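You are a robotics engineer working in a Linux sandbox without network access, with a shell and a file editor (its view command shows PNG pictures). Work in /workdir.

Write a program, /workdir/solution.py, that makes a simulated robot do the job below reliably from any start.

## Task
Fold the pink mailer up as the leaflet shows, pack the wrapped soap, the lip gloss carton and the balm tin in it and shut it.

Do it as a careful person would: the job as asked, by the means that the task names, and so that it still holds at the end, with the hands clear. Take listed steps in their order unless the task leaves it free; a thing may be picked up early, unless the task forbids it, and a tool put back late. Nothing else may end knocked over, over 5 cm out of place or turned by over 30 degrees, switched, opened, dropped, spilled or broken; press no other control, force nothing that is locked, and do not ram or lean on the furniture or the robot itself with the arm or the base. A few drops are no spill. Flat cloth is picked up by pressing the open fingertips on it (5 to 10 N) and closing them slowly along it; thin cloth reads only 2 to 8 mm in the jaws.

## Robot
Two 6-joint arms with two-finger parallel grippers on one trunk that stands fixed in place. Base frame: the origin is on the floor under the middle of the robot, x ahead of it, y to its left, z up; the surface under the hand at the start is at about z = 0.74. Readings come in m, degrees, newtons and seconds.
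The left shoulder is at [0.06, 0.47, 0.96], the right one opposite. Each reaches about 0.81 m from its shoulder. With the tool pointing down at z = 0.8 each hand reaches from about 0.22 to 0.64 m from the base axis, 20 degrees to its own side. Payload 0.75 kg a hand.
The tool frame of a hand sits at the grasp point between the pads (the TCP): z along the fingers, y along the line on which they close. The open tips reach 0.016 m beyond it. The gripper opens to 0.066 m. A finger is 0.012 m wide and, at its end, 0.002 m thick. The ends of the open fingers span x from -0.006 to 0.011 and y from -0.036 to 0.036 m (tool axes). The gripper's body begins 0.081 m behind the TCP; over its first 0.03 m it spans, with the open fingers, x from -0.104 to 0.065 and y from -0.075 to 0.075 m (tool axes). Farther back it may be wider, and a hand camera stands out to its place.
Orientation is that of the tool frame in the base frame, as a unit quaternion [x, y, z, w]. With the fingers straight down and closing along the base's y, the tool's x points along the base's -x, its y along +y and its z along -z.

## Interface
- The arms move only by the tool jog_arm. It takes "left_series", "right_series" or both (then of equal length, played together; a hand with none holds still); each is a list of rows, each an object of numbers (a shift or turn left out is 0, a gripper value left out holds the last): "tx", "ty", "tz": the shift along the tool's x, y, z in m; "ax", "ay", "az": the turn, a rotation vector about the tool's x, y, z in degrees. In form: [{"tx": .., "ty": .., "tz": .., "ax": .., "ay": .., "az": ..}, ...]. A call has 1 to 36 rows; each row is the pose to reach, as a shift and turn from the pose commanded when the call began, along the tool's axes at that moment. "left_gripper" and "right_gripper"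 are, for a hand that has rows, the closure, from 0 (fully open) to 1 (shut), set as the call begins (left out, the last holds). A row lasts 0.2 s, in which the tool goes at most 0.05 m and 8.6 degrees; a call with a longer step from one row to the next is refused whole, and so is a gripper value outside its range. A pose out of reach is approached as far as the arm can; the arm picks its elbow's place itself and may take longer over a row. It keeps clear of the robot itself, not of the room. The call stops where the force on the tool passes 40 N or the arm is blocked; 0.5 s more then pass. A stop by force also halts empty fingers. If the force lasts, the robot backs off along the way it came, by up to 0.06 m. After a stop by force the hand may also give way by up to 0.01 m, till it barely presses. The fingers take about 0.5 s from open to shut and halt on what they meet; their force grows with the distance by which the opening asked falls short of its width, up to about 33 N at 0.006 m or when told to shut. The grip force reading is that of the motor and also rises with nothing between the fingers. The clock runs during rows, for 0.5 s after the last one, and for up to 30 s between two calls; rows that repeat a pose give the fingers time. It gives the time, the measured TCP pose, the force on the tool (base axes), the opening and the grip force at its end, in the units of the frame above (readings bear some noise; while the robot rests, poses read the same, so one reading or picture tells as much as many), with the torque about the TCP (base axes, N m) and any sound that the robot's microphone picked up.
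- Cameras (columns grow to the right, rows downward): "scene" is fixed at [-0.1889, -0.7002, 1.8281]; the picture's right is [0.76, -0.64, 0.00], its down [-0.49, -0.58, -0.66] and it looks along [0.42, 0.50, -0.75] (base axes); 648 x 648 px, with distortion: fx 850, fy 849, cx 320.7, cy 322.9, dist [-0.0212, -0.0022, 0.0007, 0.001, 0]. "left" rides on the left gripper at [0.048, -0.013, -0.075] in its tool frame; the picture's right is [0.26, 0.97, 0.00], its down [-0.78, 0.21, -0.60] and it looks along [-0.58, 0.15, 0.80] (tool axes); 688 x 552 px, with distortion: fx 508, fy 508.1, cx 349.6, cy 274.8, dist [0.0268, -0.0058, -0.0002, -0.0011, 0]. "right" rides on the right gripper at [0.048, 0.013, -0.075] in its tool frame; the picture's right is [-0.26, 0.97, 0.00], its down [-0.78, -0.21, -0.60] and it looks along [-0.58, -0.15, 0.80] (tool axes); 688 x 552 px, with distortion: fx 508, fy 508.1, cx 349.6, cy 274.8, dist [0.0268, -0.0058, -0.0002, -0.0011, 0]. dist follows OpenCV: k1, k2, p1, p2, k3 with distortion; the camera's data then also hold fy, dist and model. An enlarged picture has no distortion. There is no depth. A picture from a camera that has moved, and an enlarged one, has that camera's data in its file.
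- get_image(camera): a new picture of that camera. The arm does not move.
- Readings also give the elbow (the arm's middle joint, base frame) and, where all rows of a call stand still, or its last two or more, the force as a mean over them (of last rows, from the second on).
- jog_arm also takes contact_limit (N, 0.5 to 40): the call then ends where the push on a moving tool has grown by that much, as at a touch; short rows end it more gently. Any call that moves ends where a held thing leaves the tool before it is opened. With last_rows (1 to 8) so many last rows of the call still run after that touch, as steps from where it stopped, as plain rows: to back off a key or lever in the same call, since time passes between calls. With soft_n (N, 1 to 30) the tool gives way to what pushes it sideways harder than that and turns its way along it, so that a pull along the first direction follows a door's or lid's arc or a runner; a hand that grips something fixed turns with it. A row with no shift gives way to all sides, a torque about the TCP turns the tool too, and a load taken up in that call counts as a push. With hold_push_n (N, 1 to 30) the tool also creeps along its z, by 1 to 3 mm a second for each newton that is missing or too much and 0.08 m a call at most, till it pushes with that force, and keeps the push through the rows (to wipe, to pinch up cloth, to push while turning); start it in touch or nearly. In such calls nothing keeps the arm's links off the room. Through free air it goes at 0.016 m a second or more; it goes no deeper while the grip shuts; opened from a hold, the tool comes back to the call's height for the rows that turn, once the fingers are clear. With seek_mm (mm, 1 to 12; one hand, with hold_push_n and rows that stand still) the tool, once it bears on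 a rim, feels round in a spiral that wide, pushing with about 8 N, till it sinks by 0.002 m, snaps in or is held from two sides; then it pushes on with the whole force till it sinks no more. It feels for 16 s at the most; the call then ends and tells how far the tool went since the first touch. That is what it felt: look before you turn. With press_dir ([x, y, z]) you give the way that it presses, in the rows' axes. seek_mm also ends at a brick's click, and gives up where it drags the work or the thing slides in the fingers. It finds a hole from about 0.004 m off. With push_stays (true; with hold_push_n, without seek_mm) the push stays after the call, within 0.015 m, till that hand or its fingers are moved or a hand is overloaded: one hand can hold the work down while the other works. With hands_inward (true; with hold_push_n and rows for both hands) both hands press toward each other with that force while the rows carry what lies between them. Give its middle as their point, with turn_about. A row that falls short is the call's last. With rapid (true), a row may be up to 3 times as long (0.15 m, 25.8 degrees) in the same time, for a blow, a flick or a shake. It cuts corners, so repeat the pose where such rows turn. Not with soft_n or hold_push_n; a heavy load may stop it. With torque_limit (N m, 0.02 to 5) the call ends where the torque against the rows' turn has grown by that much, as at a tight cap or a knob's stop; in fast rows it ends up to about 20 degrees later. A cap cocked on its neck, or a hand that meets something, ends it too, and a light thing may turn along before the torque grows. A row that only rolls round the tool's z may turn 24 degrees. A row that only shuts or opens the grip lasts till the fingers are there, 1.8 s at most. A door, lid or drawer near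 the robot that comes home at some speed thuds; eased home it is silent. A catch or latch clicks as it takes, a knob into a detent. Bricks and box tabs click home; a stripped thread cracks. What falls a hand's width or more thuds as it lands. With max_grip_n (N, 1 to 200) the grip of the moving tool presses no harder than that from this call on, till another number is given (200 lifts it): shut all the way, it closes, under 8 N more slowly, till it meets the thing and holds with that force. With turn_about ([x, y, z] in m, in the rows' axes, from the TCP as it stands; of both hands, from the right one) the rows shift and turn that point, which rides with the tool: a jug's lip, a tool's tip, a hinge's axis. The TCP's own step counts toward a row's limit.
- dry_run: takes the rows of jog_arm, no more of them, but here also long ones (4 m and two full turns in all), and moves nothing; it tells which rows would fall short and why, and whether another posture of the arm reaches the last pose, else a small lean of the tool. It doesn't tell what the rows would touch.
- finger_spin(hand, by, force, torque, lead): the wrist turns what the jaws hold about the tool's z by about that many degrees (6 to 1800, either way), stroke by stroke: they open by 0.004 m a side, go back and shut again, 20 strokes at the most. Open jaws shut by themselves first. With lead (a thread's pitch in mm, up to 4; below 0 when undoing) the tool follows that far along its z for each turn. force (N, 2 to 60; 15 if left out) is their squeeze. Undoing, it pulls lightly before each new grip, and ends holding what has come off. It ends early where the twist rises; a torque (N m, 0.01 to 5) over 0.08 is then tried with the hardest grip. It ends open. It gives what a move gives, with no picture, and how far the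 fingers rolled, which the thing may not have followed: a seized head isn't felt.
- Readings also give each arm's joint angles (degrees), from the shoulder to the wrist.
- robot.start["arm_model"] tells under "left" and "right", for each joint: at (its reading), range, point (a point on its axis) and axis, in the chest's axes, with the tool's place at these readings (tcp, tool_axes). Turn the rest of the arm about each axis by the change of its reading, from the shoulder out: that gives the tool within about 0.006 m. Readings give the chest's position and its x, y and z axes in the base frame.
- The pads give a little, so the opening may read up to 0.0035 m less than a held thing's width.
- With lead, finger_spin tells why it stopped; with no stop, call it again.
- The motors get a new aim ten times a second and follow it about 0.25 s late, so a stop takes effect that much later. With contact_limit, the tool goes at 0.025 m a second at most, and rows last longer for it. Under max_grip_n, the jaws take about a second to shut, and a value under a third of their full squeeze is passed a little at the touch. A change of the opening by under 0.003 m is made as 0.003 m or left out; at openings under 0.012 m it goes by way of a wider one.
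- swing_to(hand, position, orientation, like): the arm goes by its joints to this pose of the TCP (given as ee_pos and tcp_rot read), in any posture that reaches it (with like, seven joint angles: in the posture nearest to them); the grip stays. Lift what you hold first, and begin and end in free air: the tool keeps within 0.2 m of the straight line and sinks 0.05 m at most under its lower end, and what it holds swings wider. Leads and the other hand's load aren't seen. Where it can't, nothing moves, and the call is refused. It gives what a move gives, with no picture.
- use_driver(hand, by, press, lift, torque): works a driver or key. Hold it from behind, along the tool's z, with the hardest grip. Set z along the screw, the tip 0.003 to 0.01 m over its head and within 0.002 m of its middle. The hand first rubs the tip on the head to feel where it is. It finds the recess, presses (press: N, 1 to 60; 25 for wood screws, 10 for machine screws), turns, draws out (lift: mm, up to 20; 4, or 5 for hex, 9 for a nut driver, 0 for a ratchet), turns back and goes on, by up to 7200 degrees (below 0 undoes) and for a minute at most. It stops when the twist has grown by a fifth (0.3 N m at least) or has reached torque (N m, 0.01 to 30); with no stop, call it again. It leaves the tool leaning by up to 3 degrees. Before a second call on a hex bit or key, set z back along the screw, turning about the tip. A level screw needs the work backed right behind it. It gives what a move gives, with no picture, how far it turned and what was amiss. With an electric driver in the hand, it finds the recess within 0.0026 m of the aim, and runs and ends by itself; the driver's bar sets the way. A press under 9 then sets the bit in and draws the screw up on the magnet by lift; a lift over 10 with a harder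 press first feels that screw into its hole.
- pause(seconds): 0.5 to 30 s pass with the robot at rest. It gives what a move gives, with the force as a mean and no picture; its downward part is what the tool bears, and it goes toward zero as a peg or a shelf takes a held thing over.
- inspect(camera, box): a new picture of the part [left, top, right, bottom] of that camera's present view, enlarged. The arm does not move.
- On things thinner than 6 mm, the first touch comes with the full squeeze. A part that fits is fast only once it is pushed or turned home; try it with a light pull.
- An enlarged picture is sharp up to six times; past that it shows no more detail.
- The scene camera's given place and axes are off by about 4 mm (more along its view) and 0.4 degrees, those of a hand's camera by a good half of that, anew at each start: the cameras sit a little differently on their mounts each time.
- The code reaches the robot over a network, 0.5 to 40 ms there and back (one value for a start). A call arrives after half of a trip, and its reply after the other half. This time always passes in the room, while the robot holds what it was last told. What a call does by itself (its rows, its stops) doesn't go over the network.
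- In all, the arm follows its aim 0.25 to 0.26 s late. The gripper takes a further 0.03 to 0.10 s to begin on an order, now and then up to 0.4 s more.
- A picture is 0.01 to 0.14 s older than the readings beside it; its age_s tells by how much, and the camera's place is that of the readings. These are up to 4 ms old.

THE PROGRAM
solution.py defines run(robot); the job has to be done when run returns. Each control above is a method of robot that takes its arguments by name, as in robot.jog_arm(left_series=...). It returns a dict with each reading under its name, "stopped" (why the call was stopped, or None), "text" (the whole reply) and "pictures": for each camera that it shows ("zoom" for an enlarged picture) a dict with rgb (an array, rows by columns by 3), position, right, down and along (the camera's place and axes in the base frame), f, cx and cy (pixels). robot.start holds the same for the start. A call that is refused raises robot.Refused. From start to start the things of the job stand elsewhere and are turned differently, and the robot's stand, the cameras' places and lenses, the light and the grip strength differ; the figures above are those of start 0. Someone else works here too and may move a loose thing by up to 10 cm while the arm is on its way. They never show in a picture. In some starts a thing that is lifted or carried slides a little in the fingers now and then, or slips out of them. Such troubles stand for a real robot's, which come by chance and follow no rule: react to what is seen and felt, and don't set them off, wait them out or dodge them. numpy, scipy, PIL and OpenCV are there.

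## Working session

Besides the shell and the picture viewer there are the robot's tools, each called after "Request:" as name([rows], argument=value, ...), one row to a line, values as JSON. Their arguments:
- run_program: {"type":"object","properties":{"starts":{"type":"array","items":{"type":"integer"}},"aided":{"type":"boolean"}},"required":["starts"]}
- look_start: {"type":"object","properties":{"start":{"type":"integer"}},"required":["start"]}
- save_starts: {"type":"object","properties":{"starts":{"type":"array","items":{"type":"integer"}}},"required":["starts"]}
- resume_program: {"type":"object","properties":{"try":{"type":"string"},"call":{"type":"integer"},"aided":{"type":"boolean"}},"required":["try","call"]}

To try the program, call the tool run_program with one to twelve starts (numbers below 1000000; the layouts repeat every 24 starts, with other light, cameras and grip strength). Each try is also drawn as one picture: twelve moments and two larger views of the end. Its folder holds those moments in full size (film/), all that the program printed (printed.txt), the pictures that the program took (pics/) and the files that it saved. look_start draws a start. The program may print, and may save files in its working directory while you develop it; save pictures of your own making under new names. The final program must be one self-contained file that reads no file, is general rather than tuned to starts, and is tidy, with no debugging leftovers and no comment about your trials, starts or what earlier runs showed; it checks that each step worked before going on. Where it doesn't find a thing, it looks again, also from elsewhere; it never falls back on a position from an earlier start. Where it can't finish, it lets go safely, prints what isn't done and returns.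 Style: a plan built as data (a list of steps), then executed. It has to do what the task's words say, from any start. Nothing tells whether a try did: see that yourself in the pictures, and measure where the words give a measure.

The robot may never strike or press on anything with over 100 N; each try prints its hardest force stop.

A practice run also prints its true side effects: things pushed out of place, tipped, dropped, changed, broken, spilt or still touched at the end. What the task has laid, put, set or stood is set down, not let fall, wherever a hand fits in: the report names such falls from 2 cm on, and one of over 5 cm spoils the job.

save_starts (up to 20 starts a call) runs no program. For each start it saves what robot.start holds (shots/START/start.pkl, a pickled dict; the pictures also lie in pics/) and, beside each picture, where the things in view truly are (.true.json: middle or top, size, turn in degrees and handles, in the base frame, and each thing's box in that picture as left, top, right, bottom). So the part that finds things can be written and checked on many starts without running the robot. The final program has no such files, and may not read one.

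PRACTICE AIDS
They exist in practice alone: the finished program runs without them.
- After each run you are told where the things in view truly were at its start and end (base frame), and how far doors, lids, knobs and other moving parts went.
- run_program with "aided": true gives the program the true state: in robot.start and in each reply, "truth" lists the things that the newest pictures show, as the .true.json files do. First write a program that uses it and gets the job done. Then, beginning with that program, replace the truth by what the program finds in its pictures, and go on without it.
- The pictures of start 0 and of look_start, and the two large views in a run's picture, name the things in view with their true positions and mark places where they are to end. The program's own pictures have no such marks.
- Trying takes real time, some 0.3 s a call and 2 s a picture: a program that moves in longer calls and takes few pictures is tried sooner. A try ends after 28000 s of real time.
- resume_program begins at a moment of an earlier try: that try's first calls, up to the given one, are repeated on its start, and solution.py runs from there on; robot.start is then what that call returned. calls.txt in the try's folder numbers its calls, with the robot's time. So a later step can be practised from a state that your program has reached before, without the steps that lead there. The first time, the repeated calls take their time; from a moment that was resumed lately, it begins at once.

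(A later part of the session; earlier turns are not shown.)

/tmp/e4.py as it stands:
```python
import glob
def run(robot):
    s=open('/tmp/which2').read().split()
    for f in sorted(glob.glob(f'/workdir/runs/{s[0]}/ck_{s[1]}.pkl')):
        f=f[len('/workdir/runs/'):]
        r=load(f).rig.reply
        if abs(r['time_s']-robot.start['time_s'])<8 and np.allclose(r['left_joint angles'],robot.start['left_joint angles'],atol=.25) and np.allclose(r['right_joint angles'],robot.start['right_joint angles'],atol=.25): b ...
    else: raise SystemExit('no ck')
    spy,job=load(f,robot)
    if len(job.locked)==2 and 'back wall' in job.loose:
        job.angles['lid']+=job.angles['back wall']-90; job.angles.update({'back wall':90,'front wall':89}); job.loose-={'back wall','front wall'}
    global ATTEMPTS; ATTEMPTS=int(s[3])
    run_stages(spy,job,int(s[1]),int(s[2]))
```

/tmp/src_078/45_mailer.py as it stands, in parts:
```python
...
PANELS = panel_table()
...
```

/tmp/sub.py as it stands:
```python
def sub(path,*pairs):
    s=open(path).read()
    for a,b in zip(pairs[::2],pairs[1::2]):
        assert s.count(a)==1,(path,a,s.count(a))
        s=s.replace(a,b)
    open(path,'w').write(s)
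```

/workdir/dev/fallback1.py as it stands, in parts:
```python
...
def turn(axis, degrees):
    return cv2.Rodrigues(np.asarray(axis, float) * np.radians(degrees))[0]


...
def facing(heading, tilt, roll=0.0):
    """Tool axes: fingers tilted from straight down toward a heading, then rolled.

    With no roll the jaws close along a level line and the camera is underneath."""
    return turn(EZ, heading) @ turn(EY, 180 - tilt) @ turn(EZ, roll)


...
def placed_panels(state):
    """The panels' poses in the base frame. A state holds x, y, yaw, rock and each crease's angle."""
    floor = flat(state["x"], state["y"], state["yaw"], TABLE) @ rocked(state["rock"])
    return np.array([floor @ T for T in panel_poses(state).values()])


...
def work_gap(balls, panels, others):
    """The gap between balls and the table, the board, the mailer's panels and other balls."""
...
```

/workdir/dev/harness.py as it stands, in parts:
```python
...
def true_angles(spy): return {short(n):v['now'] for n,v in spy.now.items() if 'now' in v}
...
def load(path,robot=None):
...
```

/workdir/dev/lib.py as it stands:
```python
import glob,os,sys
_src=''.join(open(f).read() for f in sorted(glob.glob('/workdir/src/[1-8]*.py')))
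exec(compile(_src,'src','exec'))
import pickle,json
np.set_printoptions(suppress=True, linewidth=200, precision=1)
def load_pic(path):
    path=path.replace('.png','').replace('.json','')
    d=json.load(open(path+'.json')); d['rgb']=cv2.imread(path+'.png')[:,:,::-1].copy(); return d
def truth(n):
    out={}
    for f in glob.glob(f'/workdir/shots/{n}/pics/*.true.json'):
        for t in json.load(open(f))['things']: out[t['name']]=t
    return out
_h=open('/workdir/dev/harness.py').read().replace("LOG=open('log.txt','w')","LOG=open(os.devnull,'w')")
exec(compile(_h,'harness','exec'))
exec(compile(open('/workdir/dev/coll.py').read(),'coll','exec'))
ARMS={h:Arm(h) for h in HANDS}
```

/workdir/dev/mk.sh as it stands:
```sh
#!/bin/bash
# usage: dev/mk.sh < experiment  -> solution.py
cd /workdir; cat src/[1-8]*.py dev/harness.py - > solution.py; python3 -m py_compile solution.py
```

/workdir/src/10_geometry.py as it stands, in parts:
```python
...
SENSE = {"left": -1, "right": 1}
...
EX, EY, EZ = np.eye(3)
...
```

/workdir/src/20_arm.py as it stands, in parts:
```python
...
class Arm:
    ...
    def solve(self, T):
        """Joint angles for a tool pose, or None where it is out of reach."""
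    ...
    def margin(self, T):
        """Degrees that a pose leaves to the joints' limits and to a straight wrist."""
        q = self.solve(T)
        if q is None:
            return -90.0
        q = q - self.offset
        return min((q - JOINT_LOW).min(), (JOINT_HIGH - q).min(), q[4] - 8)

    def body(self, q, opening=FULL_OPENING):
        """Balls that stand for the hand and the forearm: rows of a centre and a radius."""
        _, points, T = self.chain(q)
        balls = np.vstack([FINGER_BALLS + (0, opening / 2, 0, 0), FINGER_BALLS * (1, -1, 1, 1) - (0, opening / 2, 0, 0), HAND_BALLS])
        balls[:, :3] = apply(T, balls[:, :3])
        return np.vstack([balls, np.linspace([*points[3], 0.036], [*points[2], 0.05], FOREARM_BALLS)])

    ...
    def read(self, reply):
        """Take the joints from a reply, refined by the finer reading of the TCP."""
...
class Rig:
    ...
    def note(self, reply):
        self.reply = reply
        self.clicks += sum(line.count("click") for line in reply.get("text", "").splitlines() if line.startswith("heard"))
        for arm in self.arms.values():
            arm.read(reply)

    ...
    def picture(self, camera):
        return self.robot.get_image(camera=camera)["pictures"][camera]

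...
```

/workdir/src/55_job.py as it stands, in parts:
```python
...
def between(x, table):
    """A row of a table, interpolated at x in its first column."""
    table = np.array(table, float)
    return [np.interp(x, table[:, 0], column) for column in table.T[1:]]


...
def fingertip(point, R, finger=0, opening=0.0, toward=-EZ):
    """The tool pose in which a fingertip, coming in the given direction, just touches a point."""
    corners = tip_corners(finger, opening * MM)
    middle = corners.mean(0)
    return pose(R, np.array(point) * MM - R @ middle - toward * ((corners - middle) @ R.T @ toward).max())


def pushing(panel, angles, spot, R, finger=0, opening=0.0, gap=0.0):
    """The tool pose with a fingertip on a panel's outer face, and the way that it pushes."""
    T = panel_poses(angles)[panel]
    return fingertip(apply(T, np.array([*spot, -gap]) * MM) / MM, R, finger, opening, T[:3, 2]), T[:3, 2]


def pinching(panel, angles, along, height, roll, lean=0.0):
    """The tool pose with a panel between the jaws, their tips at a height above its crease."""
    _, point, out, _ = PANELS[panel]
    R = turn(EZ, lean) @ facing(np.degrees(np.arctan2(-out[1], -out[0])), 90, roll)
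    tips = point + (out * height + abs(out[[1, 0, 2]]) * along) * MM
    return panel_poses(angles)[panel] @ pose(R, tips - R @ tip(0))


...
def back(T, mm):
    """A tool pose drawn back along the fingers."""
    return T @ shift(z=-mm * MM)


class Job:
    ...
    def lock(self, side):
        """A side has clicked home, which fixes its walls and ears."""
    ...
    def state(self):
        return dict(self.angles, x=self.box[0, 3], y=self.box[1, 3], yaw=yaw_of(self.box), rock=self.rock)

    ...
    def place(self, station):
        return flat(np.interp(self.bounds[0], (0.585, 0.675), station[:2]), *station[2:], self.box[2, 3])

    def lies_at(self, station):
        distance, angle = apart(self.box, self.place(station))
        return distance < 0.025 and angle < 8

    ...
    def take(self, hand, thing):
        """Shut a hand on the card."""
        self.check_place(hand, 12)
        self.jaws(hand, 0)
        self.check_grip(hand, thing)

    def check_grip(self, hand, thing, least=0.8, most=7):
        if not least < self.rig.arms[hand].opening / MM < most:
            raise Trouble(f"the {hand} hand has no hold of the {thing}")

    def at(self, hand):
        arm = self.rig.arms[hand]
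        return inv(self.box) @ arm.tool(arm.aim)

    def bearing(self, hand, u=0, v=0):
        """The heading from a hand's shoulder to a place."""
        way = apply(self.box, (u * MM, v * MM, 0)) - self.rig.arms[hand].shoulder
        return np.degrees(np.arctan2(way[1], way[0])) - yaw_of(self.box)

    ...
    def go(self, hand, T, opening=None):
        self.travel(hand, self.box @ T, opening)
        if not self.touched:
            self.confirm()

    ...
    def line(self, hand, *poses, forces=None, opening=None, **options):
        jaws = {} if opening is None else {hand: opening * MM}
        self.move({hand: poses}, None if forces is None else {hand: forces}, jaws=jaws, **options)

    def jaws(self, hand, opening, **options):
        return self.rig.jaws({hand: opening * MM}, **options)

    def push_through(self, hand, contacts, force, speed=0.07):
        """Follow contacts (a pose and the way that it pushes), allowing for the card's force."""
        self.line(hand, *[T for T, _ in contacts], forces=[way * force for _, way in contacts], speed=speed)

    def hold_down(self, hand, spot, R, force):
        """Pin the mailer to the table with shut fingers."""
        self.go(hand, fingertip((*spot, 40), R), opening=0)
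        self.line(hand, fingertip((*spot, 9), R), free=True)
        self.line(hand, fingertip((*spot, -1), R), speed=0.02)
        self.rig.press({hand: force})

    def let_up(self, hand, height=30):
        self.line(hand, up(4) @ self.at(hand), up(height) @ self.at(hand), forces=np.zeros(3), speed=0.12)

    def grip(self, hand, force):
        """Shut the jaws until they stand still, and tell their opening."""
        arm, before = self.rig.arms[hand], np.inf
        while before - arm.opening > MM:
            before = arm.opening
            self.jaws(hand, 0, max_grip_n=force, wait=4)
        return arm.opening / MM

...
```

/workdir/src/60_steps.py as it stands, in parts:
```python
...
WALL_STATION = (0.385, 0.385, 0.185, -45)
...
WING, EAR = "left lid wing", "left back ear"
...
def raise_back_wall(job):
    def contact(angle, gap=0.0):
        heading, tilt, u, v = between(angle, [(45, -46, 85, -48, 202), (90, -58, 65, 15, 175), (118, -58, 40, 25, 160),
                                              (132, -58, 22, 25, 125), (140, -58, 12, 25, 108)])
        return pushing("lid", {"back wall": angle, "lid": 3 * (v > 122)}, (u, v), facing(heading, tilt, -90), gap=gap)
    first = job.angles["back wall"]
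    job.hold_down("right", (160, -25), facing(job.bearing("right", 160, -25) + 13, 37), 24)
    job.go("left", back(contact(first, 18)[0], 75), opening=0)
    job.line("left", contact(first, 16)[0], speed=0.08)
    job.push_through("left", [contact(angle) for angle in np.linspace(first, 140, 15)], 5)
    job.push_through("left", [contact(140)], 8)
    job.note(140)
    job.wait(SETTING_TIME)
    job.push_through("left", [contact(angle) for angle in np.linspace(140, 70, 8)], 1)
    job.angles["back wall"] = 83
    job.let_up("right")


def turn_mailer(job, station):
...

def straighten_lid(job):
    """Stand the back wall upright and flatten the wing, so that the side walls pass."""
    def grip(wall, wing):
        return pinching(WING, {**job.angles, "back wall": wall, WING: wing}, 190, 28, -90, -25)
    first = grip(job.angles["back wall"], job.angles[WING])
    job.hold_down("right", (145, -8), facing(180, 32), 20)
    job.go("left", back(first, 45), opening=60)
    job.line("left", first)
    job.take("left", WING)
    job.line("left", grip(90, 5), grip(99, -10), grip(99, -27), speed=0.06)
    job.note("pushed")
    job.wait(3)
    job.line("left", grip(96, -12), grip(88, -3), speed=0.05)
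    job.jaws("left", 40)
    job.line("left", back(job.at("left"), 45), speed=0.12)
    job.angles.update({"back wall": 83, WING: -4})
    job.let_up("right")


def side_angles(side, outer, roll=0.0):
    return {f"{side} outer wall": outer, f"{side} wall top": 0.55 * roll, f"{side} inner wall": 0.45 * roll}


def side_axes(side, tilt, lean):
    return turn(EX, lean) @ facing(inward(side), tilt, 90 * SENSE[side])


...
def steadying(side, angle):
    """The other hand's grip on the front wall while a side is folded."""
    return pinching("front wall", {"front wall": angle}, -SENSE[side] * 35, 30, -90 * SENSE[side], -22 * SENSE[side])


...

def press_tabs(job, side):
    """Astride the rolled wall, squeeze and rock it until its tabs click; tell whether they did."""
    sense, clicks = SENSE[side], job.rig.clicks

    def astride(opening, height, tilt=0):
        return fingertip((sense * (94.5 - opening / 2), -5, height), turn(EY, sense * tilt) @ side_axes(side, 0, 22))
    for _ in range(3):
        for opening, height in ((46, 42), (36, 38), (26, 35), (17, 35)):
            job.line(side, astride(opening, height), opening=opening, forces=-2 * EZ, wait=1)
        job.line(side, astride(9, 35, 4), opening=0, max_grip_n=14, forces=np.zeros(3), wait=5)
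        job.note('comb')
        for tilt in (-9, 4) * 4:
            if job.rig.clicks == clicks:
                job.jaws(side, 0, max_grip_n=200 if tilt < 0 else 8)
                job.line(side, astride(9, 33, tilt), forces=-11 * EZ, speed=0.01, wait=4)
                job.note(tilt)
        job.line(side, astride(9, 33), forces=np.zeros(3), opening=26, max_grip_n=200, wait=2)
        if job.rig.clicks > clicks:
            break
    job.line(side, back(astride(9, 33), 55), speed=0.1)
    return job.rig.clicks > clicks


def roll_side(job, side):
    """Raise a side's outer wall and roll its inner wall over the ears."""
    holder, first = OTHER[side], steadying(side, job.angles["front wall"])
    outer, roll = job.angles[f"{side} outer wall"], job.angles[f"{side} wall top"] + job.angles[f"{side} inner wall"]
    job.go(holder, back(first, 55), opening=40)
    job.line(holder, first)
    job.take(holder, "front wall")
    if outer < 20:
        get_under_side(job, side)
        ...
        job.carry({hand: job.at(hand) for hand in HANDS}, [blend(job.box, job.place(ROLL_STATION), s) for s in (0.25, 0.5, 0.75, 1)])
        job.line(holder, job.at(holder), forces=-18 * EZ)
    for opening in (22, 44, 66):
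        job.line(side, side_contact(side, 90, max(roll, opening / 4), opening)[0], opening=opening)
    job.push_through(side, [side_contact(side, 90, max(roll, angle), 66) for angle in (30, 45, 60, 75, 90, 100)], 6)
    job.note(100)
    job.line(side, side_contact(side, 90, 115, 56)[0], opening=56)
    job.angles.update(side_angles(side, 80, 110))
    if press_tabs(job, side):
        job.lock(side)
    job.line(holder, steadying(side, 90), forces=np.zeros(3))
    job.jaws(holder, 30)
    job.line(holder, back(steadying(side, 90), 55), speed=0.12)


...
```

```bash
cd /workdir; cat > /tmp/t.py <<'E'
import sys; sys.path.insert(0,'/workdir/dev')
from lib import *
for n in (121,123,130):
    job=load(f'095_start{n}/ck_1.pkl'); job.box=job.place(WALL_STATION)
    L,R=job.rig.arms['left'],job.rig.arms['right']
    Tr=job.box@fingertip((160,-25,0),facing(job.bearing("right", 160, -25) + 13, 37)); rb=R.body(R.solve(Tr),0)
    for angle,heading,tilt,u,v in ((132,-58,22,25,125),(140,-58,12,25,108),(148,-58,12,25,108),(148,-58,5,25,108),(148,-58,5,25,104),(152,-58,2,25,104)):
        T=job.box@pushing("lid", {"back wall": angle, "lid": 3 * (v > 122)}, (u, v), facing(heading, tilt, -90))[0]
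        q=L.solve(T); b=L.body(q,0)
        Ps=dict(zip(PANELS,placed_panels({**job.state(),'back wall':angle,'lid':0,'rock':0})))
        far=np.array([[9,9,9,0.]])
        up_={k:Ps[k] for k in ('lid','tuck flap','right lid wing','left lid wing','back wall','right back ear')}
        print(n,angle,tilt,v,'margin %.0f'%L.margin(T),'hands %.0f'%(work_gap(b[2:],{},rb)*1000),'left-lid %.0f'%(work_gap(b[10:],up_,far)*1000),'right-lid %.0f'%(work_gap(rb[2:5].tolist() and np.vstack([rb[2:5],rb[7:]]),up_,far)*1000),q.round())
E
python3 /tmp/t.py; grep -h " 140 " runs/095_start12[0-5]/log.txt | cut -c1-150
```

```text
121 132 22 125 margin 37 hands 53 left-lid 41 right-lid 6 [ 29.  31. 100.  29.  47.  -4.]
121 140 12 108 margin 35 hands 36 left-lid 42 right-lid 6 [33. 33. 96. 15. 47. 10.]
121 148 12 108 margin 34 hands 30 left-lid 53 right-lid -3 [34. 34. 97. 16. 46. 10.]
121 148 5 108 margin 33 hands 30 left-lid 44 right-lid -3 [37. 35. 94.  6. 49. 20.]
121 148 5 104 margin 33 hands 28 left-lid 44 right-lid -3 [36. 35. 94.  6. 49. 19.]
121 152 2 104 margin 32 hands 25 left-lid 45 right-lid -6 [38. 36. 93.  2. 51. 23.]
123 132 22 125 margin 37 hands 53 left-lid 42 right-lid 6 [ 29.  31. 100.  29.  47.  -4.]
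123 140 12 108 margin 34 hands 36 left-lid 43 right-lid 6 [33. 33. 96. 15. 47. 10.]
123 148 12 108 margin 34 hands 30 left-lid 53 right-lid -4 [34. 34. 97. 16. 46. 10.]
123 148 5 108 margin 33 hands 30 left-lid 44 right-lid -4 [37. 35. 94.  6. 49. 20.]
123 148 5 104 margin 33 hands 28 left-lid 44 right-lid -4 [36. 35. 94.  6. 49. 19.]
123 152 2 104 margin 32 hands 26 left-lid 46 right-lid -6 [38. 36. 93.  2. 51. 23.]
130 132 22 125 margin 37 hands 53 left-lid 42 right-lid 7 [ 29.  31. 100.  29.  47.  -4.]
130 140 12 108 margin 34 hands 36 left-lid 43 right-lid 7 [33. 33. 96. 15. 47. 10.]
130 148 12 108 margin 34 hands 31 left-lid 54 right-lid -4 [34. 34. 97. 16. 46. 10.]
130 148 5 108 margin 33 hands 31 left-lid 44 right-lid -4 [37. 35. 94.  6. 49. 20.]
130 148 5 104 margin 32 hands 29 left-lid 44 right-lid -4 [36. 35. 94.  6. 49. 19.]
130 152 2 104 margin 31 hands 26 left-lid 46 right-lid -6 [38. 36. 93.  2. 51. 23.]
#123 140 l:m[ 1 -8  5] op0 r:m[-0  2 -0] op0 box(-0,1,0,z0,t0) bw=141 fw=82 l=2 rbe=-8 rfe=-1
#145 140 l:m[ 3 -9  5] op0 r:m[ 0  2 -0] op0 box(-1,1,0,z0,t0) bw=141 l=2 lbe=-7 rbe=-8 rfe=-1
#91 140 l:m[ 2 -3  3] op0 r:m[-2  1 -1] op0 box(-1,-0,0,z1,t0) bw=140 lbe=-6 rbe=-6
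#94 140 l:m[ 2 -3  3] op0 r:m[-2  1 -0] op0 box(-1,-0,-0,z1,t0) bw=140 lbe=-7 rbe=-7 rfe=-1
#93 140 l:m[  1 -10   6] op0 r:m[ 0  2 -0] op0 box(-0,-0,-0,z0,t0) bw=141 rbe=-8 rfe=-1
#123 140 l:m[  2 -11   6] op0 r:m[-0  2 -1] op0 box(-0,-1,-0,z0,t0) bw=141 fw=82 rbe=-8 rfe=-1
```

```bash
cd /workdir; grep -h "^CK [1-4] " runs/086_start2/log.txt | tr '\n' ';'; cat > /tmp/e7.py <<'E'
def tb(job): return round(true_angles(job.rig.robot)['bw'],1)
def run(robot):
    spy,job=load('086_start2/ck_1.pkl',robot)
    turn_mailer(job,WALL_STATION) if not job.lies_at(WALL_STATION) else None
    def contact(angle, gap=0.0):
        heading, tilt, u, v = between(angle, [(45, -46, 85, -48, 202), (90, -58, 65, 15, 175), (118, -58, 40, 25, 160),
                                              (132, -58, 22, 25, 125), (140, -58, 12, 25, 108), (150, -58, 8, 25, 108)])
        return pushing("lid", {"back wall": angle, "lid": 3 * (v > 122)}, (u, v), facing(heading, tilt, -90), gap=gap)
    first = job.angles["back wall"]
    job.hold_down("right", (160, -25), facing(job.bearing("right", 160, -25) + 13, 37), 24)
    job.go("left", back(contact(first, 18)[0], 75), opening=0)
    job.line("left", contact(first, 16)[0], speed=0.08)
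    for top,wait in ((140,9),(140,28),(147,9),(153,9)):
        job.push_through("left", [contact(angle) for angle in np.linspace(first, top, 15)], 5)
        job.push_through("left", [contact(top)], 8)
        job.wait(wait); job.note(top)
        job.push_through("left", [contact(angle) for angle in np.linspace(top, 68, 8)], 1)
        job.wait(2); job.rig.picture('scene'); job.note('rest'); first=70
E
dev/mk.sh < /tmp/e7.py; grep -n -A12 "^def true_angles" dev/harness.py | head -8 | cut -c1-160
```

```text
CK 1 84;CK 2 99;CK 3 131;CK 4 164;27:def true_angles(spy): return {short(n):v['now'] for n,v in spy.now.items() if 'now' in v}
28-def show(spy,tag='',out=True):
29-    m=spy.now.get('pink mailer')
30-    P(f'#{spy.n}',tag,(m['centre'],m['yaw'],m['tilt']) if m else None,' '.join(f"{n}={v:.0f}" for n,v in sorted(true_angles(spy).items()) if abs(v)>0.9),out=
31-def true_box(spy):
32-    t=spy.now; m=t['pink mailer']
33-    loc={'right outer wall':(0.094,0),'left outer wall':(-0.094,0),'front wall':(0,-0.0595),'back wall':(0,0.0595)}
34-    A=[(0,0)];Bp=[m['centre'][:2]]
```

Request:
resume_program(try="086_start2", call=84, aided=true)

```text
start 2: the program ran to its end; ended at 329 s after 30 calls; force stops 0; side effects: gift right roll is still touched; picture: runs/102_start2/film.png
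truly, at the start (base frame, m): pink mailer middle [0.41, 0.28, 0.741], turned -64.0 degrees; wrapped soap middle [0.594, -0.215, 0.755], turned -133.0 degrees; pink mailer inside top [0.414, 0.282, 0.743], turned -64.0 degrees; lip gloss carton middle [0.531, -0.157, 0.755], turned -133.0 degrees; balm tin middle [0.472, -0.103, 0.754], turned -133.0 degrees; pink mailer front wall middle [0.329, 0.241, 0.741], turned to 0.0 degrees (shut 90.0, open 0.0); pink mailer right front ear middle [0.38, 0.137, 0.741], turned to -0.0 degrees (shut 90.0, open 0.0); pink mailer right outer wall middle [0.464, 0.168, 0.741], turned to -0.0 degrees (shut 90.0, open 0.0); pink mailer right wall top middle [0.48, 0.136, 0.741], turned to 0.0 degrees (shut 90.0, open 0.0); pink mailer left front ear middle [0.279, 0.346, 0.741], turned to -0.0 degrees (shut 90.0, open 0.0); pink mailer right inner wall middle [0.494, 0.105, 0.741], turned to 0.0 degrees (shut 90.0, open 0.0); pink mailer left outer wall middle [0.356, 0.393, 0.741], turned to -0.0 degrees (shut 90.0, open 0.0); pink mailer right back ear middle [0.541, 0.214, 0.741], turned to 0.0 degrees (shut 90.0, open 0.0); pink mailer back wall middle [0.492, 0.32, 0.741], turned to -0.0 degrees (shut 90.0, open 0.0); pink mailer left wall top middle [0.34, 0.424, 0.741], turned to 0.0 degrees (shut 90.0, open 0.0); project board middle [0.531, -0.157, 0.743], turned -133.0 degrees
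truly, at the end (base frame, m): pink mailer middle [0.385, 0.171, 0.742], turned -40.0 degrees; wrapped soap middle [0.594, -0.215, 0.755], turned -133.0 degrees; pink mailer inside top [0.387, 0.174, 0.743], turned -40.0 degrees; lip gloss carton middle [0.531, -0.157, 0.755], turned -133.0 degrees; balm tin middle [0.472, -0.103, 0.754], turned -133.0 degrees; pink mailer right wall top middle [0.507, 0.068, 0.741], turned to 0.4 degrees (shut 90.0, open 0.0); pink mailer right inner wall middle [0.533, 0.045, 0.742], turned to 0.1 degrees (shut 90.0, open 0.0); pink mailer right outer wall middle [0.48, 0.09, 0.742], turned to -0.5 degrees (shut 90.0, open 0.0); pink mailer right front ear middle [0.432, 0.047, 0.772], turned to -1.1 degrees (shut 90.0, open 0.0); pink mailer lid middle [0.429, 0.224, 0.862], turned to 0.4 degrees (shut 90.0, open 0.0); pink mailer tuck flap middle [0.434, 0.229, 0.947], turned to 0.4 degrees (shut 90.0, open 0.0); pink mailer right back ear middle [0.515, 0.145, 0.772], turned to -6.5 degrees (shut 90.0, open 0.0); pink mailer back wall middle [0.425, 0.218, 0.773], turned to 84.9 degrees (shut 90.0, open 0.0); pink mailer left lid wing middle [0.345, 0.286, 0.863], turned to 17.9 degrees (shut 90.0, open 0.0); pink mailer right lid wing middle [0.51, 0.156, 0.863], turned to 1.2 degrees (shut 90.0, open 0.0); pink mailer left back ear middle [0.338, 0.295, 0.771], turned to -6.5 degrees (shut 90.0, open 0.0)
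truly, parts that move: pink mailer front wall turns from 90 (shut) to 0 (open) degrees: 0 at the start, 0 to 138.2 on the way, 81.4 at the end; pink mailer right front ear turns from 90 (shut) to 0 (open) degrees: -0 at the start, -5 to 1.2 on the way, -1.1 at the end; pink mailer right outer wall turns from 90 (shut) to 0 (open) degrees: -0 at the start, -0.5 to 1.1 on the way, -0.5 at the end; pink mailer right wall top turns from 90 (shut) to 0 (open) degrees: 0 at the start, 0 to 0.4 on the way, 0.4 at the end; pink mailer left front ear turns from 90 (shut) to 0 (open) degrees: -0 at the start, -5 to 0.4 on the way, -1.1 at the end; pink mailer right inner wall turns from 90 (shut) to 0 (open) degrees: 0 at the start, 0 to 0.1 on the way, 0.1 at the end; pink mailer left outer wall turns from 90 (shut) to 0 (open) degrees: -0 at the start, -0 to 0.5 on the way, 0 at the end; pink mailer right back ear turns from 90 (shut) to 0 (open) degrees: 0 at the start, -18.7 to 0.4 on the way, -6.5 at the end
#93 140 l:m[ 2 -5  3] op0 r:m[-0  2 -0] op0 box(-1,0,1,z1,t0) bw=141 fw=82 lbe=-11 llwi=18 rbe=-11
#96 rest l:m[-1 -2  2] op0 r:m[-1  2 -0] op0 box(-1,-3,2,z1,t0) bw=82 lbe=-1 rbe=-1
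#99 140 l:m[ 1 -4 -1] op0 r:m[-1  1 -0] op0 box(-1,-3,2,z1,t0) bw=142 lbe=-12 rbe=-12
#102 rest l:m[ 0 -1 -0] op0 r:m[-1  1 -0] op0 box(-2,-7,3,z1,t0) bw=83 lbe=-1 rbe=-1
#105 147 l:m[ 1 -3  2] op0 r:m[-1  1 -0] op0 box(-2,-7,3,z1,t0) bw=143 lbe=-15 rbe=-15
#108 rest l:m[-1 -1  1] op0 r:m[-1  1 -0] op0 box(-3,-10,4,z1,t0) bw=84 lbe=-1 rbe=-1
#111 153 l:m[4 1 3] op0 r:m[-1  1 -0] op0 box(-3,-10,4,z1,t0) bw=144 lbe=-19 rbe=-19
#114 rest l:m[-1 -1  1] op0 r:m[-2  1 -1] op0 box(-3,-12,5,z1,t0) bw=85 lbe=-6 rbe=-6
```

```bash
cd /workdir; cat > /tmp/ed.py <<'E'
exec(open('/tmp/sub.py').read())
s=open('src/60_steps.py').read()
a=s.index('def straighten_lid'); b=s.index('def side_angles')
s=s[:a]+'''def upright(job, wall, wing):
    """The left hand's grip on the wing of the standing lid."""
    return pinching(WING, {**job.angles, "back wall": wall, WING: wing}, 190, 28, -90, -25)


def take_wing(job):
    first = upright(job, job.angles["back wall"], job.angles[WING])
    job.go("left", back(first, 45), opening=60)
    job.line("left", first)
    job.take("left", WING)


def straighten_lid(job):
    """Stand the back wall upright and flatten the wing, so that the side walls pass."""
    job.hold_down("right", (145, -8), facing(180, 32), 20)
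    take_wing(job)
    job.line("left", *[upright(job, *way) for way in ((90, 5), (99, -10), (99, -27))], speed=0.06)
    job.note("pushed")
    job.wait(3)
    job.line("left", upright(job, 96, -12), upright(job, 88, -3), speed=0.05)
    job.release("left", 40)
    job.angles.update({"back wall": 83, WING: -4})
    job.let_up("right")


'''+s[b:]
a=s.index('def press_tabs'); b=s.index('def roll_side')
s=s[:a]+'''def astride_side(side, opening, height, tilt=0):
    sense = SENSE[side]
    return fingertip((sense * (94.5 - opening / 2), -5, height), turn(EY, sense * tilt) @ side_axes(side, 0, 22))


def press_tabs(job, side):
    """Astride the rolled wall, squeeze and rock it until its tabs click; tell whether they did."""
    clicks = job.rig.clicks
    for opening, height in ((46, 42), (36, 38), (26, 35), (17, 35)):
        job.line(side, astride_side(side, opening, height), opening=opening, forces=-2 * EZ, wait=1)
    job.line(side, astride_side(side, 9, 35, 4), opening=0, max_grip_n=14, forces=np.zeros(3), wait=5)
    job.note('comb')
    job.check_grip(side, "side wall", 5, 35)
    for tilt in (-9, 4) * 4:
        if job.rig.clicks == clicks:
            job.jaws(side, 0, max_grip_n=200 if tilt < 0 else 8)
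            job.line(side, astride_side(side, 9, 33, tilt), forces=-11 * EZ, speed=0.01, wait=4)
            job.note(tilt)
    job.line(side, astride_side(side, 9, 33), forces=np.zeros(3), opening=26, max_grip_n=200, wait=2)
    return job.rig.clicks > clicks


def hold_back_wall(job):
    """Change the left hand over to the lid and hold it upright: the ear of a leaning wall keeps the roll from seating."""
    job.release("left", 30)
    job.angles["back wall"] = 78
    take_wing(job)
    job.line("left", upright(job, 85, 0), upright(job, 94, 0), forces=-9 * EZ)
    job.note("upright")


'''+s[b:]
open('src/60_steps.py','w').write(s)
sub('src/60_steps.py','''    if press_tabs(job, side):
        job.lock(side)
    job.line(holder, steadying(side, 90), forces=np.zeros(3))
    job.jaws(holder, 30)
    job.line(holder, back(steadying(side, 90), 55), speed=0.12)
''','''    for attempt in range(4):
        if attempt == 1 and not job.locked:
            hold_back_wall(job)
        if press_tabs(job, side):
            job.lock(side)
            break
    job.line(side, back(astride_side(side, 9, 33), 55), speed=0.1)
    job.release(holder, 30)
''',
'''(132, -58, 22, 25, 125), (140, -58, 12, 25, 108)])''','''(132, -58, 22, 25, 125), (140, -58, 12, 25, 108), (145, -58, 10, 25, 108)])''',
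'np.linspace(first, 140, 15)], 5)','np.linspace(first, 145, 16)], 5)','[contact(140)], 8)','[contact(145)], 8)','np.linspace(140, 70, 8)','np.linspace(145, 70, 8)')
sub('src/55_job.py','''    def grip(self, hand, force):''','''    def release(self, hand, opening):
        """Stop pressing, open the jaws and draw them back."""
        self.line(hand, self.at(hand), forces=np.zeros(3))
        self.jaws(hand, opening)
        self.line(hand, back(self.at(hand), 55), speed=0.12)

    def grip(self, hand, force):''')
E
python3 /tmp/ed.py; echo "086_start2 5 6 1" > /tmp/which2; dev/mk.sh < /tmp/e4.py
```

```text
(no output)
```

Request:
resume_program(try="086_start2", call=181, aided=true)

```text
start 2: the program ran to its end; ended at 774 s after 139 calls; force stops 0; side effects: none; picture: runs/103_start2/film.png
truly, at the start (base frame, m): pink mailer middle [0.41, 0.28, 0.741], turned -64.0 degrees; wrapped soap middle [0.594, -0.215, 0.755], turned -133.0 degrees; pink mailer inside top [0.414, 0.282, 0.743], turned -64.0 degrees; lip gloss carton middle [0.531, -0.157, 0.755], turned -133.0 degrees; balm tin middle [0.472, -0.103, 0.754], turned -133.0 degrees; pink mailer front wall middle [0.329, 0.241, 0.741], turned to 0.0 degrees (shut 90.0, open 0.0); pink mailer right front ear middle [0.38, 0.137, 0.741], turned to -0.0 degrees (shut 90.0, open 0.0); pink mailer right outer wall middle [0.464, 0.168, 0.741], turned to -0.0 degrees (shut 90.0, open 0.0); pink mailer right wall top middle [0.48, 0.136, 0.741], turned to 0.0 degrees (shut 90.0, open 0.0); pink mailer left front ear middle [0.279, 0.346, 0.741], turned to -0.0 degrees (shut 90.0, open 0.0); pink mailer right inner wall middle [0.494, 0.105, 0.741], turned to 0.0 degrees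 (shut 90.0, open 0.0); pink mailer left outer wall middle [0.356, 0.393, 0.741], turned to -0.0 degrees (shut 90.0, open 0.0); pink mailer right back ear middle [0.541, 0.214, 0.741], turned to 0.0 degrees (shut 90.0, open 0.0); pink mailer back wall middle [0.492, 0.32, 0.741], turned to -0.0 degrees (shut 90.0, open 0.0); pink mailer left wall top middle [0.34, 0.424, 0.741], turned to 0.0 degrees (shut 90.0, open 0.0); project board middle [0.531, -0.157, 0.743], turned -133.0 degrees
truly, at the end (base frame, m): pink mailer middle [0.388, 0.099, 0.741], turned -88.0 degrees; wrapped soap middle [0.594, -0.215, 0.755], turned -133.0 degrees; pink mailer inside top [0.392, 0.1, 0.743], turned -88.0 degrees; lip gloss carton middle [0.531, -0.157, 0.755], turned -133.0 degrees; balm tin middle [0.472, -0.103, 0.754], turned -133.0 degrees; pillow mist middle [0.386, -0.62, 0.786], turned -90.0 degrees; pink mailer left front ear middle [0.347, 0.188, 0.775], turned to 90.9 degrees (shut 90.0, open 0.0); pink mailer left lid wing middle [0.459, 0.207, 0.862], turned to -1.8 degrees (shut 90.0, open 0.0); pink mailer left inner wall middle [0.381, 0.293, 0.743], turned to 0.4 degrees (shut 90.0, open 0.0); pink mailer front wall middle [0.324, 0.097, 0.772], turned to 82.0 degrees (shut 90.0, open 0.0); pink mailer left wall top middle [0.382, 0.259, 0.742], turned to 0.3 degrees (shut 90.0, open 0.0); pink mailer left outer wall middle [0.383, 0.224, 0.742], turned to 0.6 degrees (shut 90.0, open 0.0); pink mailer tuck flap middle [0.472, 0.102, 0.946], turned to -1.4 degrees (shut 90.0, open 0.0); pink mailer left back ear middle [0.421, 0.192, 0.775], turned to 86.3 degrees (shut 90.0, open 0.0); earplugs middle [0.376, -0.7, 0.752], turned -78.0 degrees; pink mailer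 lid middle [0.462, 0.102, 0.861], turned to 1.4 degrees (shut 90.0, open 0.0)
truly, parts that move: pink mailer front wall turns from 90 (shut) to 0 (open) degrees: 0 at the start, 0 to 91.7 on the way, 82 at the end; pink mailer right front ear turns from 90 (shut) to 0 (open) degrees: -0 at the start, -0 to 90.4 on the way, 87.1 at the end; pink mailer right outer wall turns from 90 (shut) to 0 (open) degrees: -0 at the start, -0 to 90.4 on the way, 51.5 at the end; pink mailer right wall top turns from 90 (shut) to 0 (open) degrees: 0 at the start, 0 to 62.8 on the way, 34.9 at the end; pink mailer left front ear turns from 90 (shut) to 0 (open) degrees: -0 at the start, -0 to 91.3 on the way, 90.9 at the end; pink mailer right inner wall turns from 90 (shut) to 0 (open) degrees: 0 at the start, 0 to 123.5 on the way, 73.2 at the end; pink mailer left outer wall turns from 90 (shut) to 0 (open) degrees: -0 at the start, -0 to 2.5 on the way, 0.6 at the end; pink mailer right back ear turns from 90 (shut) to 0 (open) degrees: 0 at the start, 0 to 97.6 on the way, 87.7 at the end
,2,z1,t0) 
#245 -9 l:m[-9  6 -1] op2 r:m[ 3 -1 -4] op10 box(1,6,1,z0,t0) llwi=2
#247 4 l:m[-6  4 -1] op2 r:m[ 4 -2 -4] op9 box(3,5,2,z1,t0) 
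#249 -9 l:m[-9  5 -1] op2 r:m[ 2 -3 -6] op10 box(0,5,1,z1,t0) 
#251 4 l:m[-6  4 -1] op2 r:m[ 3 -3 -7] op9 box(3,4,1,z1,t0) 
#253 -9 l:m[-9  5 -1] op2 r:m[ 2 -4 -8] op10 box(1,4,1,z1,t0) 
#255 4 l:m[-6  3 -1] op2 r:m[ 4 -4 -9] op9 box(3,3,1,z1,t0) 
STOP 258 stopped in row 3 (right hand): the held thing left the tool; the commanded pose is now the
STOP 262 stopped in row 2 (right hand): the held thing left the tool; the commanded pose is now the
#267 comb l:m[-6  4  0] op2 r:m[ 4 -0 -1] op10 box(3,7,2,z1,t0) riw=122 rwto=55
#269 -9 l:m[-9  6  0] op2 r:m[ 3  2 -1] op10 box(0,9,2,z1,t0) riw=119 rwto=61
#271 4 l:m[-6  5  1] op2 r:m[ 4 -0 -2] op9 box(3,8,2,z1,t0) 
#273 -9 l:m[-9  6  0] op2 r:m[ 2 -1 -3] op10 box(0,8,2,z1,t0) 
#275 4 l:m[-6  5  1] op2 r:m[ 4 -2 -5] op9 box(3,6,2,z1,t0) 
#277 -9 l:m[-9  6 -0] op2 r:m[ 2 -3 -7] op11 box(0,6,1,z1,t0) 
#279 4 l:m[-5  4  0] op2 r:m[ 4 -4 -7] op9 box(3,5,1,z1,t0) 
#281 -9 l:m[-9  6  0] op2 r:m[ 2 -4 -7] op10 box(0,6,1,z1,t0) llwi=2
#283 4 l:m[-5  3  0] op2 r:m[ 5 -4 -9] op9 box(4,4,2,z1,t0) llwi=-0
STOP 286 stopped in row 3 (right hand): the held thing left the tool; the commanded pose is now the
STOP 291 stopped in row 2 (right hand): the held thing left the tool; the commanded pose is now the
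#295 comb l:m[-7  4  0] op2 r:m[3 0 0] op10 box(2,8,3,z1,t0) riw=122 rwto=55
#297 -9 l:m[-9  5 -0] op2 r:m[2 0 1] op10 box(0,8,2,z1,t0) riw=119 rwto=61
#299 4 l:m[-7  4  0] op2 r:m[ 3 -1 -1] op9 box(2,7,2,z1,t0) 
#301 -9 l:m[-9  5 -0] op2 r:m[ 2 -1 -3] op10 box(0,7,2,z1,t0) 
#303 4 l:m[-7  4  0] op2 r:m[ 2 -2 -4] op9 box(1,6,2,z1,t0) 
#305 -9 l:m[-9  5 -0] op2 r:m[ 1 -3 -5] op10 box(-1,6,1,z1,t0) 
#307 4 l:m[-6  3  0] op2 r:m[ 3 -3 -6] op9 box(3,5,2,z1,t0) 
#309 -9 l:m[-8  5  0] op2 r:m[ 2 -5 -7] op10 box(0,4,1,z1,t0) 
#311 4 l:m[-5  3  0] op2 r:m[ 3 -4 -8] op9 box(3,4,2,z1,t0) 
#319 LOOK 0.96 2s at(386,101,-88) err(-1,-1,-0.4) rock 0/0 
#319 roll_side done l:m[ 0  2 -2] op30 r:m[-0 -1  0] op25 box(-1,-1,-0,z0,t0) l=1
Trouble: roll side did not come out right.
#319 TROUBLE roll side did not come out right l:m[ 0  2 -2] op30 r:m[-0 -1  0] op25 box(-1,-1,-0,z0,t0) 
GAVE UP 5 roll the right side 319 a step failed again and again
soap [321. 195.  15.] -45 0
carton [261. 134.  15.] -45 0
tin [205.  77.  14.] -45 0
#320 end ([0.388, 0.099, 0.741], -88.0, 0) fw=82 l=1 lbe=86 lfe=91 llwi=-2 tuf=-1
```

```bash
cd /workdir; head -24 runs/103_start2/log.txt | cut -c1-150
```

```text
#190 90 l:m[-2 -2 -3] op2 r:m[-1 -1  2] op0 box(-3,-3,1,z1,t0) bw=80 fw=91 lbe=86 lfe=91 rbe=88 rfe=89 riw=7 row=82 rwto=7
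#197 100 l:m[-4 -2 -6] op2 r:m[ 1 -2 -2] op66 box(-7,-4,0,z0,t0) bw=74 rbe=98 riw=53 row=90 rwto=53
STOP 200 stopped in row 3 (right hand): the held thing left the tool; the commanded pose is now the
#206 comb l:m[-1 -2 -6] op2 r:m[-10  -3  11] op24 box(-3,-4,-1,z0,t0) rbe=89 riw=110 rwto=34
#208 -9 l:m[-1 -2 -6] op2 r:m[-6 -2 11] op19 box(-3,-4,-1,z0,t0) bw=78 riw=115 rwto=43
#210 4 l:m[-1 -2 -6] op2 r:m[-6 -2  7] op16 box(-3,-4,-1,z0,t0) rwto=50
#212 -9 l:m[-1 -2 -6] op2 r:m[-2 -2  5] op9 box(-3,-4,-1,z0,t0) riw=120 rwto=60
#214 4 l:m[-1 -2 -6] op2 r:m[-3 -2  2] op9 box(-3,-4,-1,z0,t0) 
#216 -9 l:m[-1 -2 -6] op2 r:m[-2 -1  1] op9 box(-3,-4,-1,z0,t0) 
#218 4 l:m[-1 -2 -6] op2 r:m[-2 -2  0] op9 box(-2,-4,-1,z0,t0) 
#220 -9 l:m[-1 -2 -6] op2 r:m[-1 -2 -1] op10 box(-2,-4,-1,z0,t0) 
#222 4 l:m[-0 -2 -6] op2 r:m[-2 -3 -2] op9 box(-1,-4,-1,z0,t0) 
#231 upright l:m[-4  3 -1] op2 r:m[-0  1 -1] op26 box(7,0,2,z0,t0) bw=90 fw=82 l=4 riw=107 rwto=49
STOP 233 stopped in row 3 (right hand): the held thing left the tool; the commanded pose is now the
#239 comb l:m[-7  4 -1] op2 r:m[4 0 0] op10 box(4,6,2,z1,t0) riw=122 rlwi=-2 rwto=55
#241 -9 l:m[-8  6 -1] op2 r:m[5 3 1] op10 box(3,8,2,z0,t0) riw=119 rwto=60
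#243 4 l:m[-7  4 -1] op2 r:m[ 4  1 -2] op9 box(4,7,2,z1,t0) 
#245 -9 l:m[-9  6 -1] op2 r:m[ 3 -1 -4] op10 box(1,6,1,z0,t0) llwi=2
#247 4 l:m[-6  4 -1] op2 r:m[ 4 -2 -4] op9 box(3,5,2,z1,t0) 
#249 -9 l:m[-9  5 -1] op2 r:m[ 2 -3 -6] op10 box(0,5,1,z1,t0) 
#251 4 l:m[-6  4 -1] op2 r:m[ 3 -3 -7] op9 box(3,4,1,z1,t0) 
#253 -9 l:m[-9  5 -1] op2 r:m[ 2 -4 -8] op10 box(1,4,1,z1,t0) 
#255 4 l:m[-6  3 -1] op2 r:m[ 4 -4 -9] op9 box(3,3,1,z1,t0) 
STOP 258 stopped in row 3 (right hand): the held thing left the tool; the commanded pose is now the
```

```bash
cd /workdir; ls; ls src dev; wc -l src/*; cat dev/clean.py
```

```text
__pycache__
dev
out
pics
runs
shots
solution.py
src
start0
dev:
base0.py
clean.py
coll.py
dry.py
fallback1.py
harness.py
lib.py
looks.py
mk.sh
mont.py
plot.py
rect.py
track.py
vis0.py
vtest.py

src:
00_head.txt
10_geometry.py
20_arm.py
30_camera.py
40_blank.py
45_mailer.py
46_sight.py
47_ways.py
48_items.py
50_survey.py
55_job.py
60_steps.py
70_plan.py
     5 src/00_head.txt
    99 src/10_geometry.py
   353 src/20_arm.py
    90 src/30_camera.py
   125 src/40_blank.py
    46 src/45_mailer.py
   194 src/46_sight.py
    66 src/47_ways.py
    49 src/48_items.py
    89 src/50_survey.py
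   291 src/55_job.py
   614 src/60_steps.py
   114 src/70_plan.py
  2135 total
import re,glob,subprocess
text=open('/workdir/src/00_head.txt').read()+''.join(open(f).read() for f in sorted(glob.glob('/workdir/src/[1-8]*.py')))
lines=[l for l in text.split('\n') if not l.rstrip().endswith('# dev') and not re.match(r'\s*job\.note\(',l)]
text='\n'.join(lines)
text=re.sub(r'\n+(# -{20,})',r'\n\n\n\1',text)
text=re.sub(r'\n{4,}','\n\n\n',text).rstrip()+'\n'
open('/workdir/solution.py','w').write(text)
subprocess.run(['python3','-m','py_compile','/workdir/solution.py'],check=True)
print(len(text.split('\n')),'lines')
```

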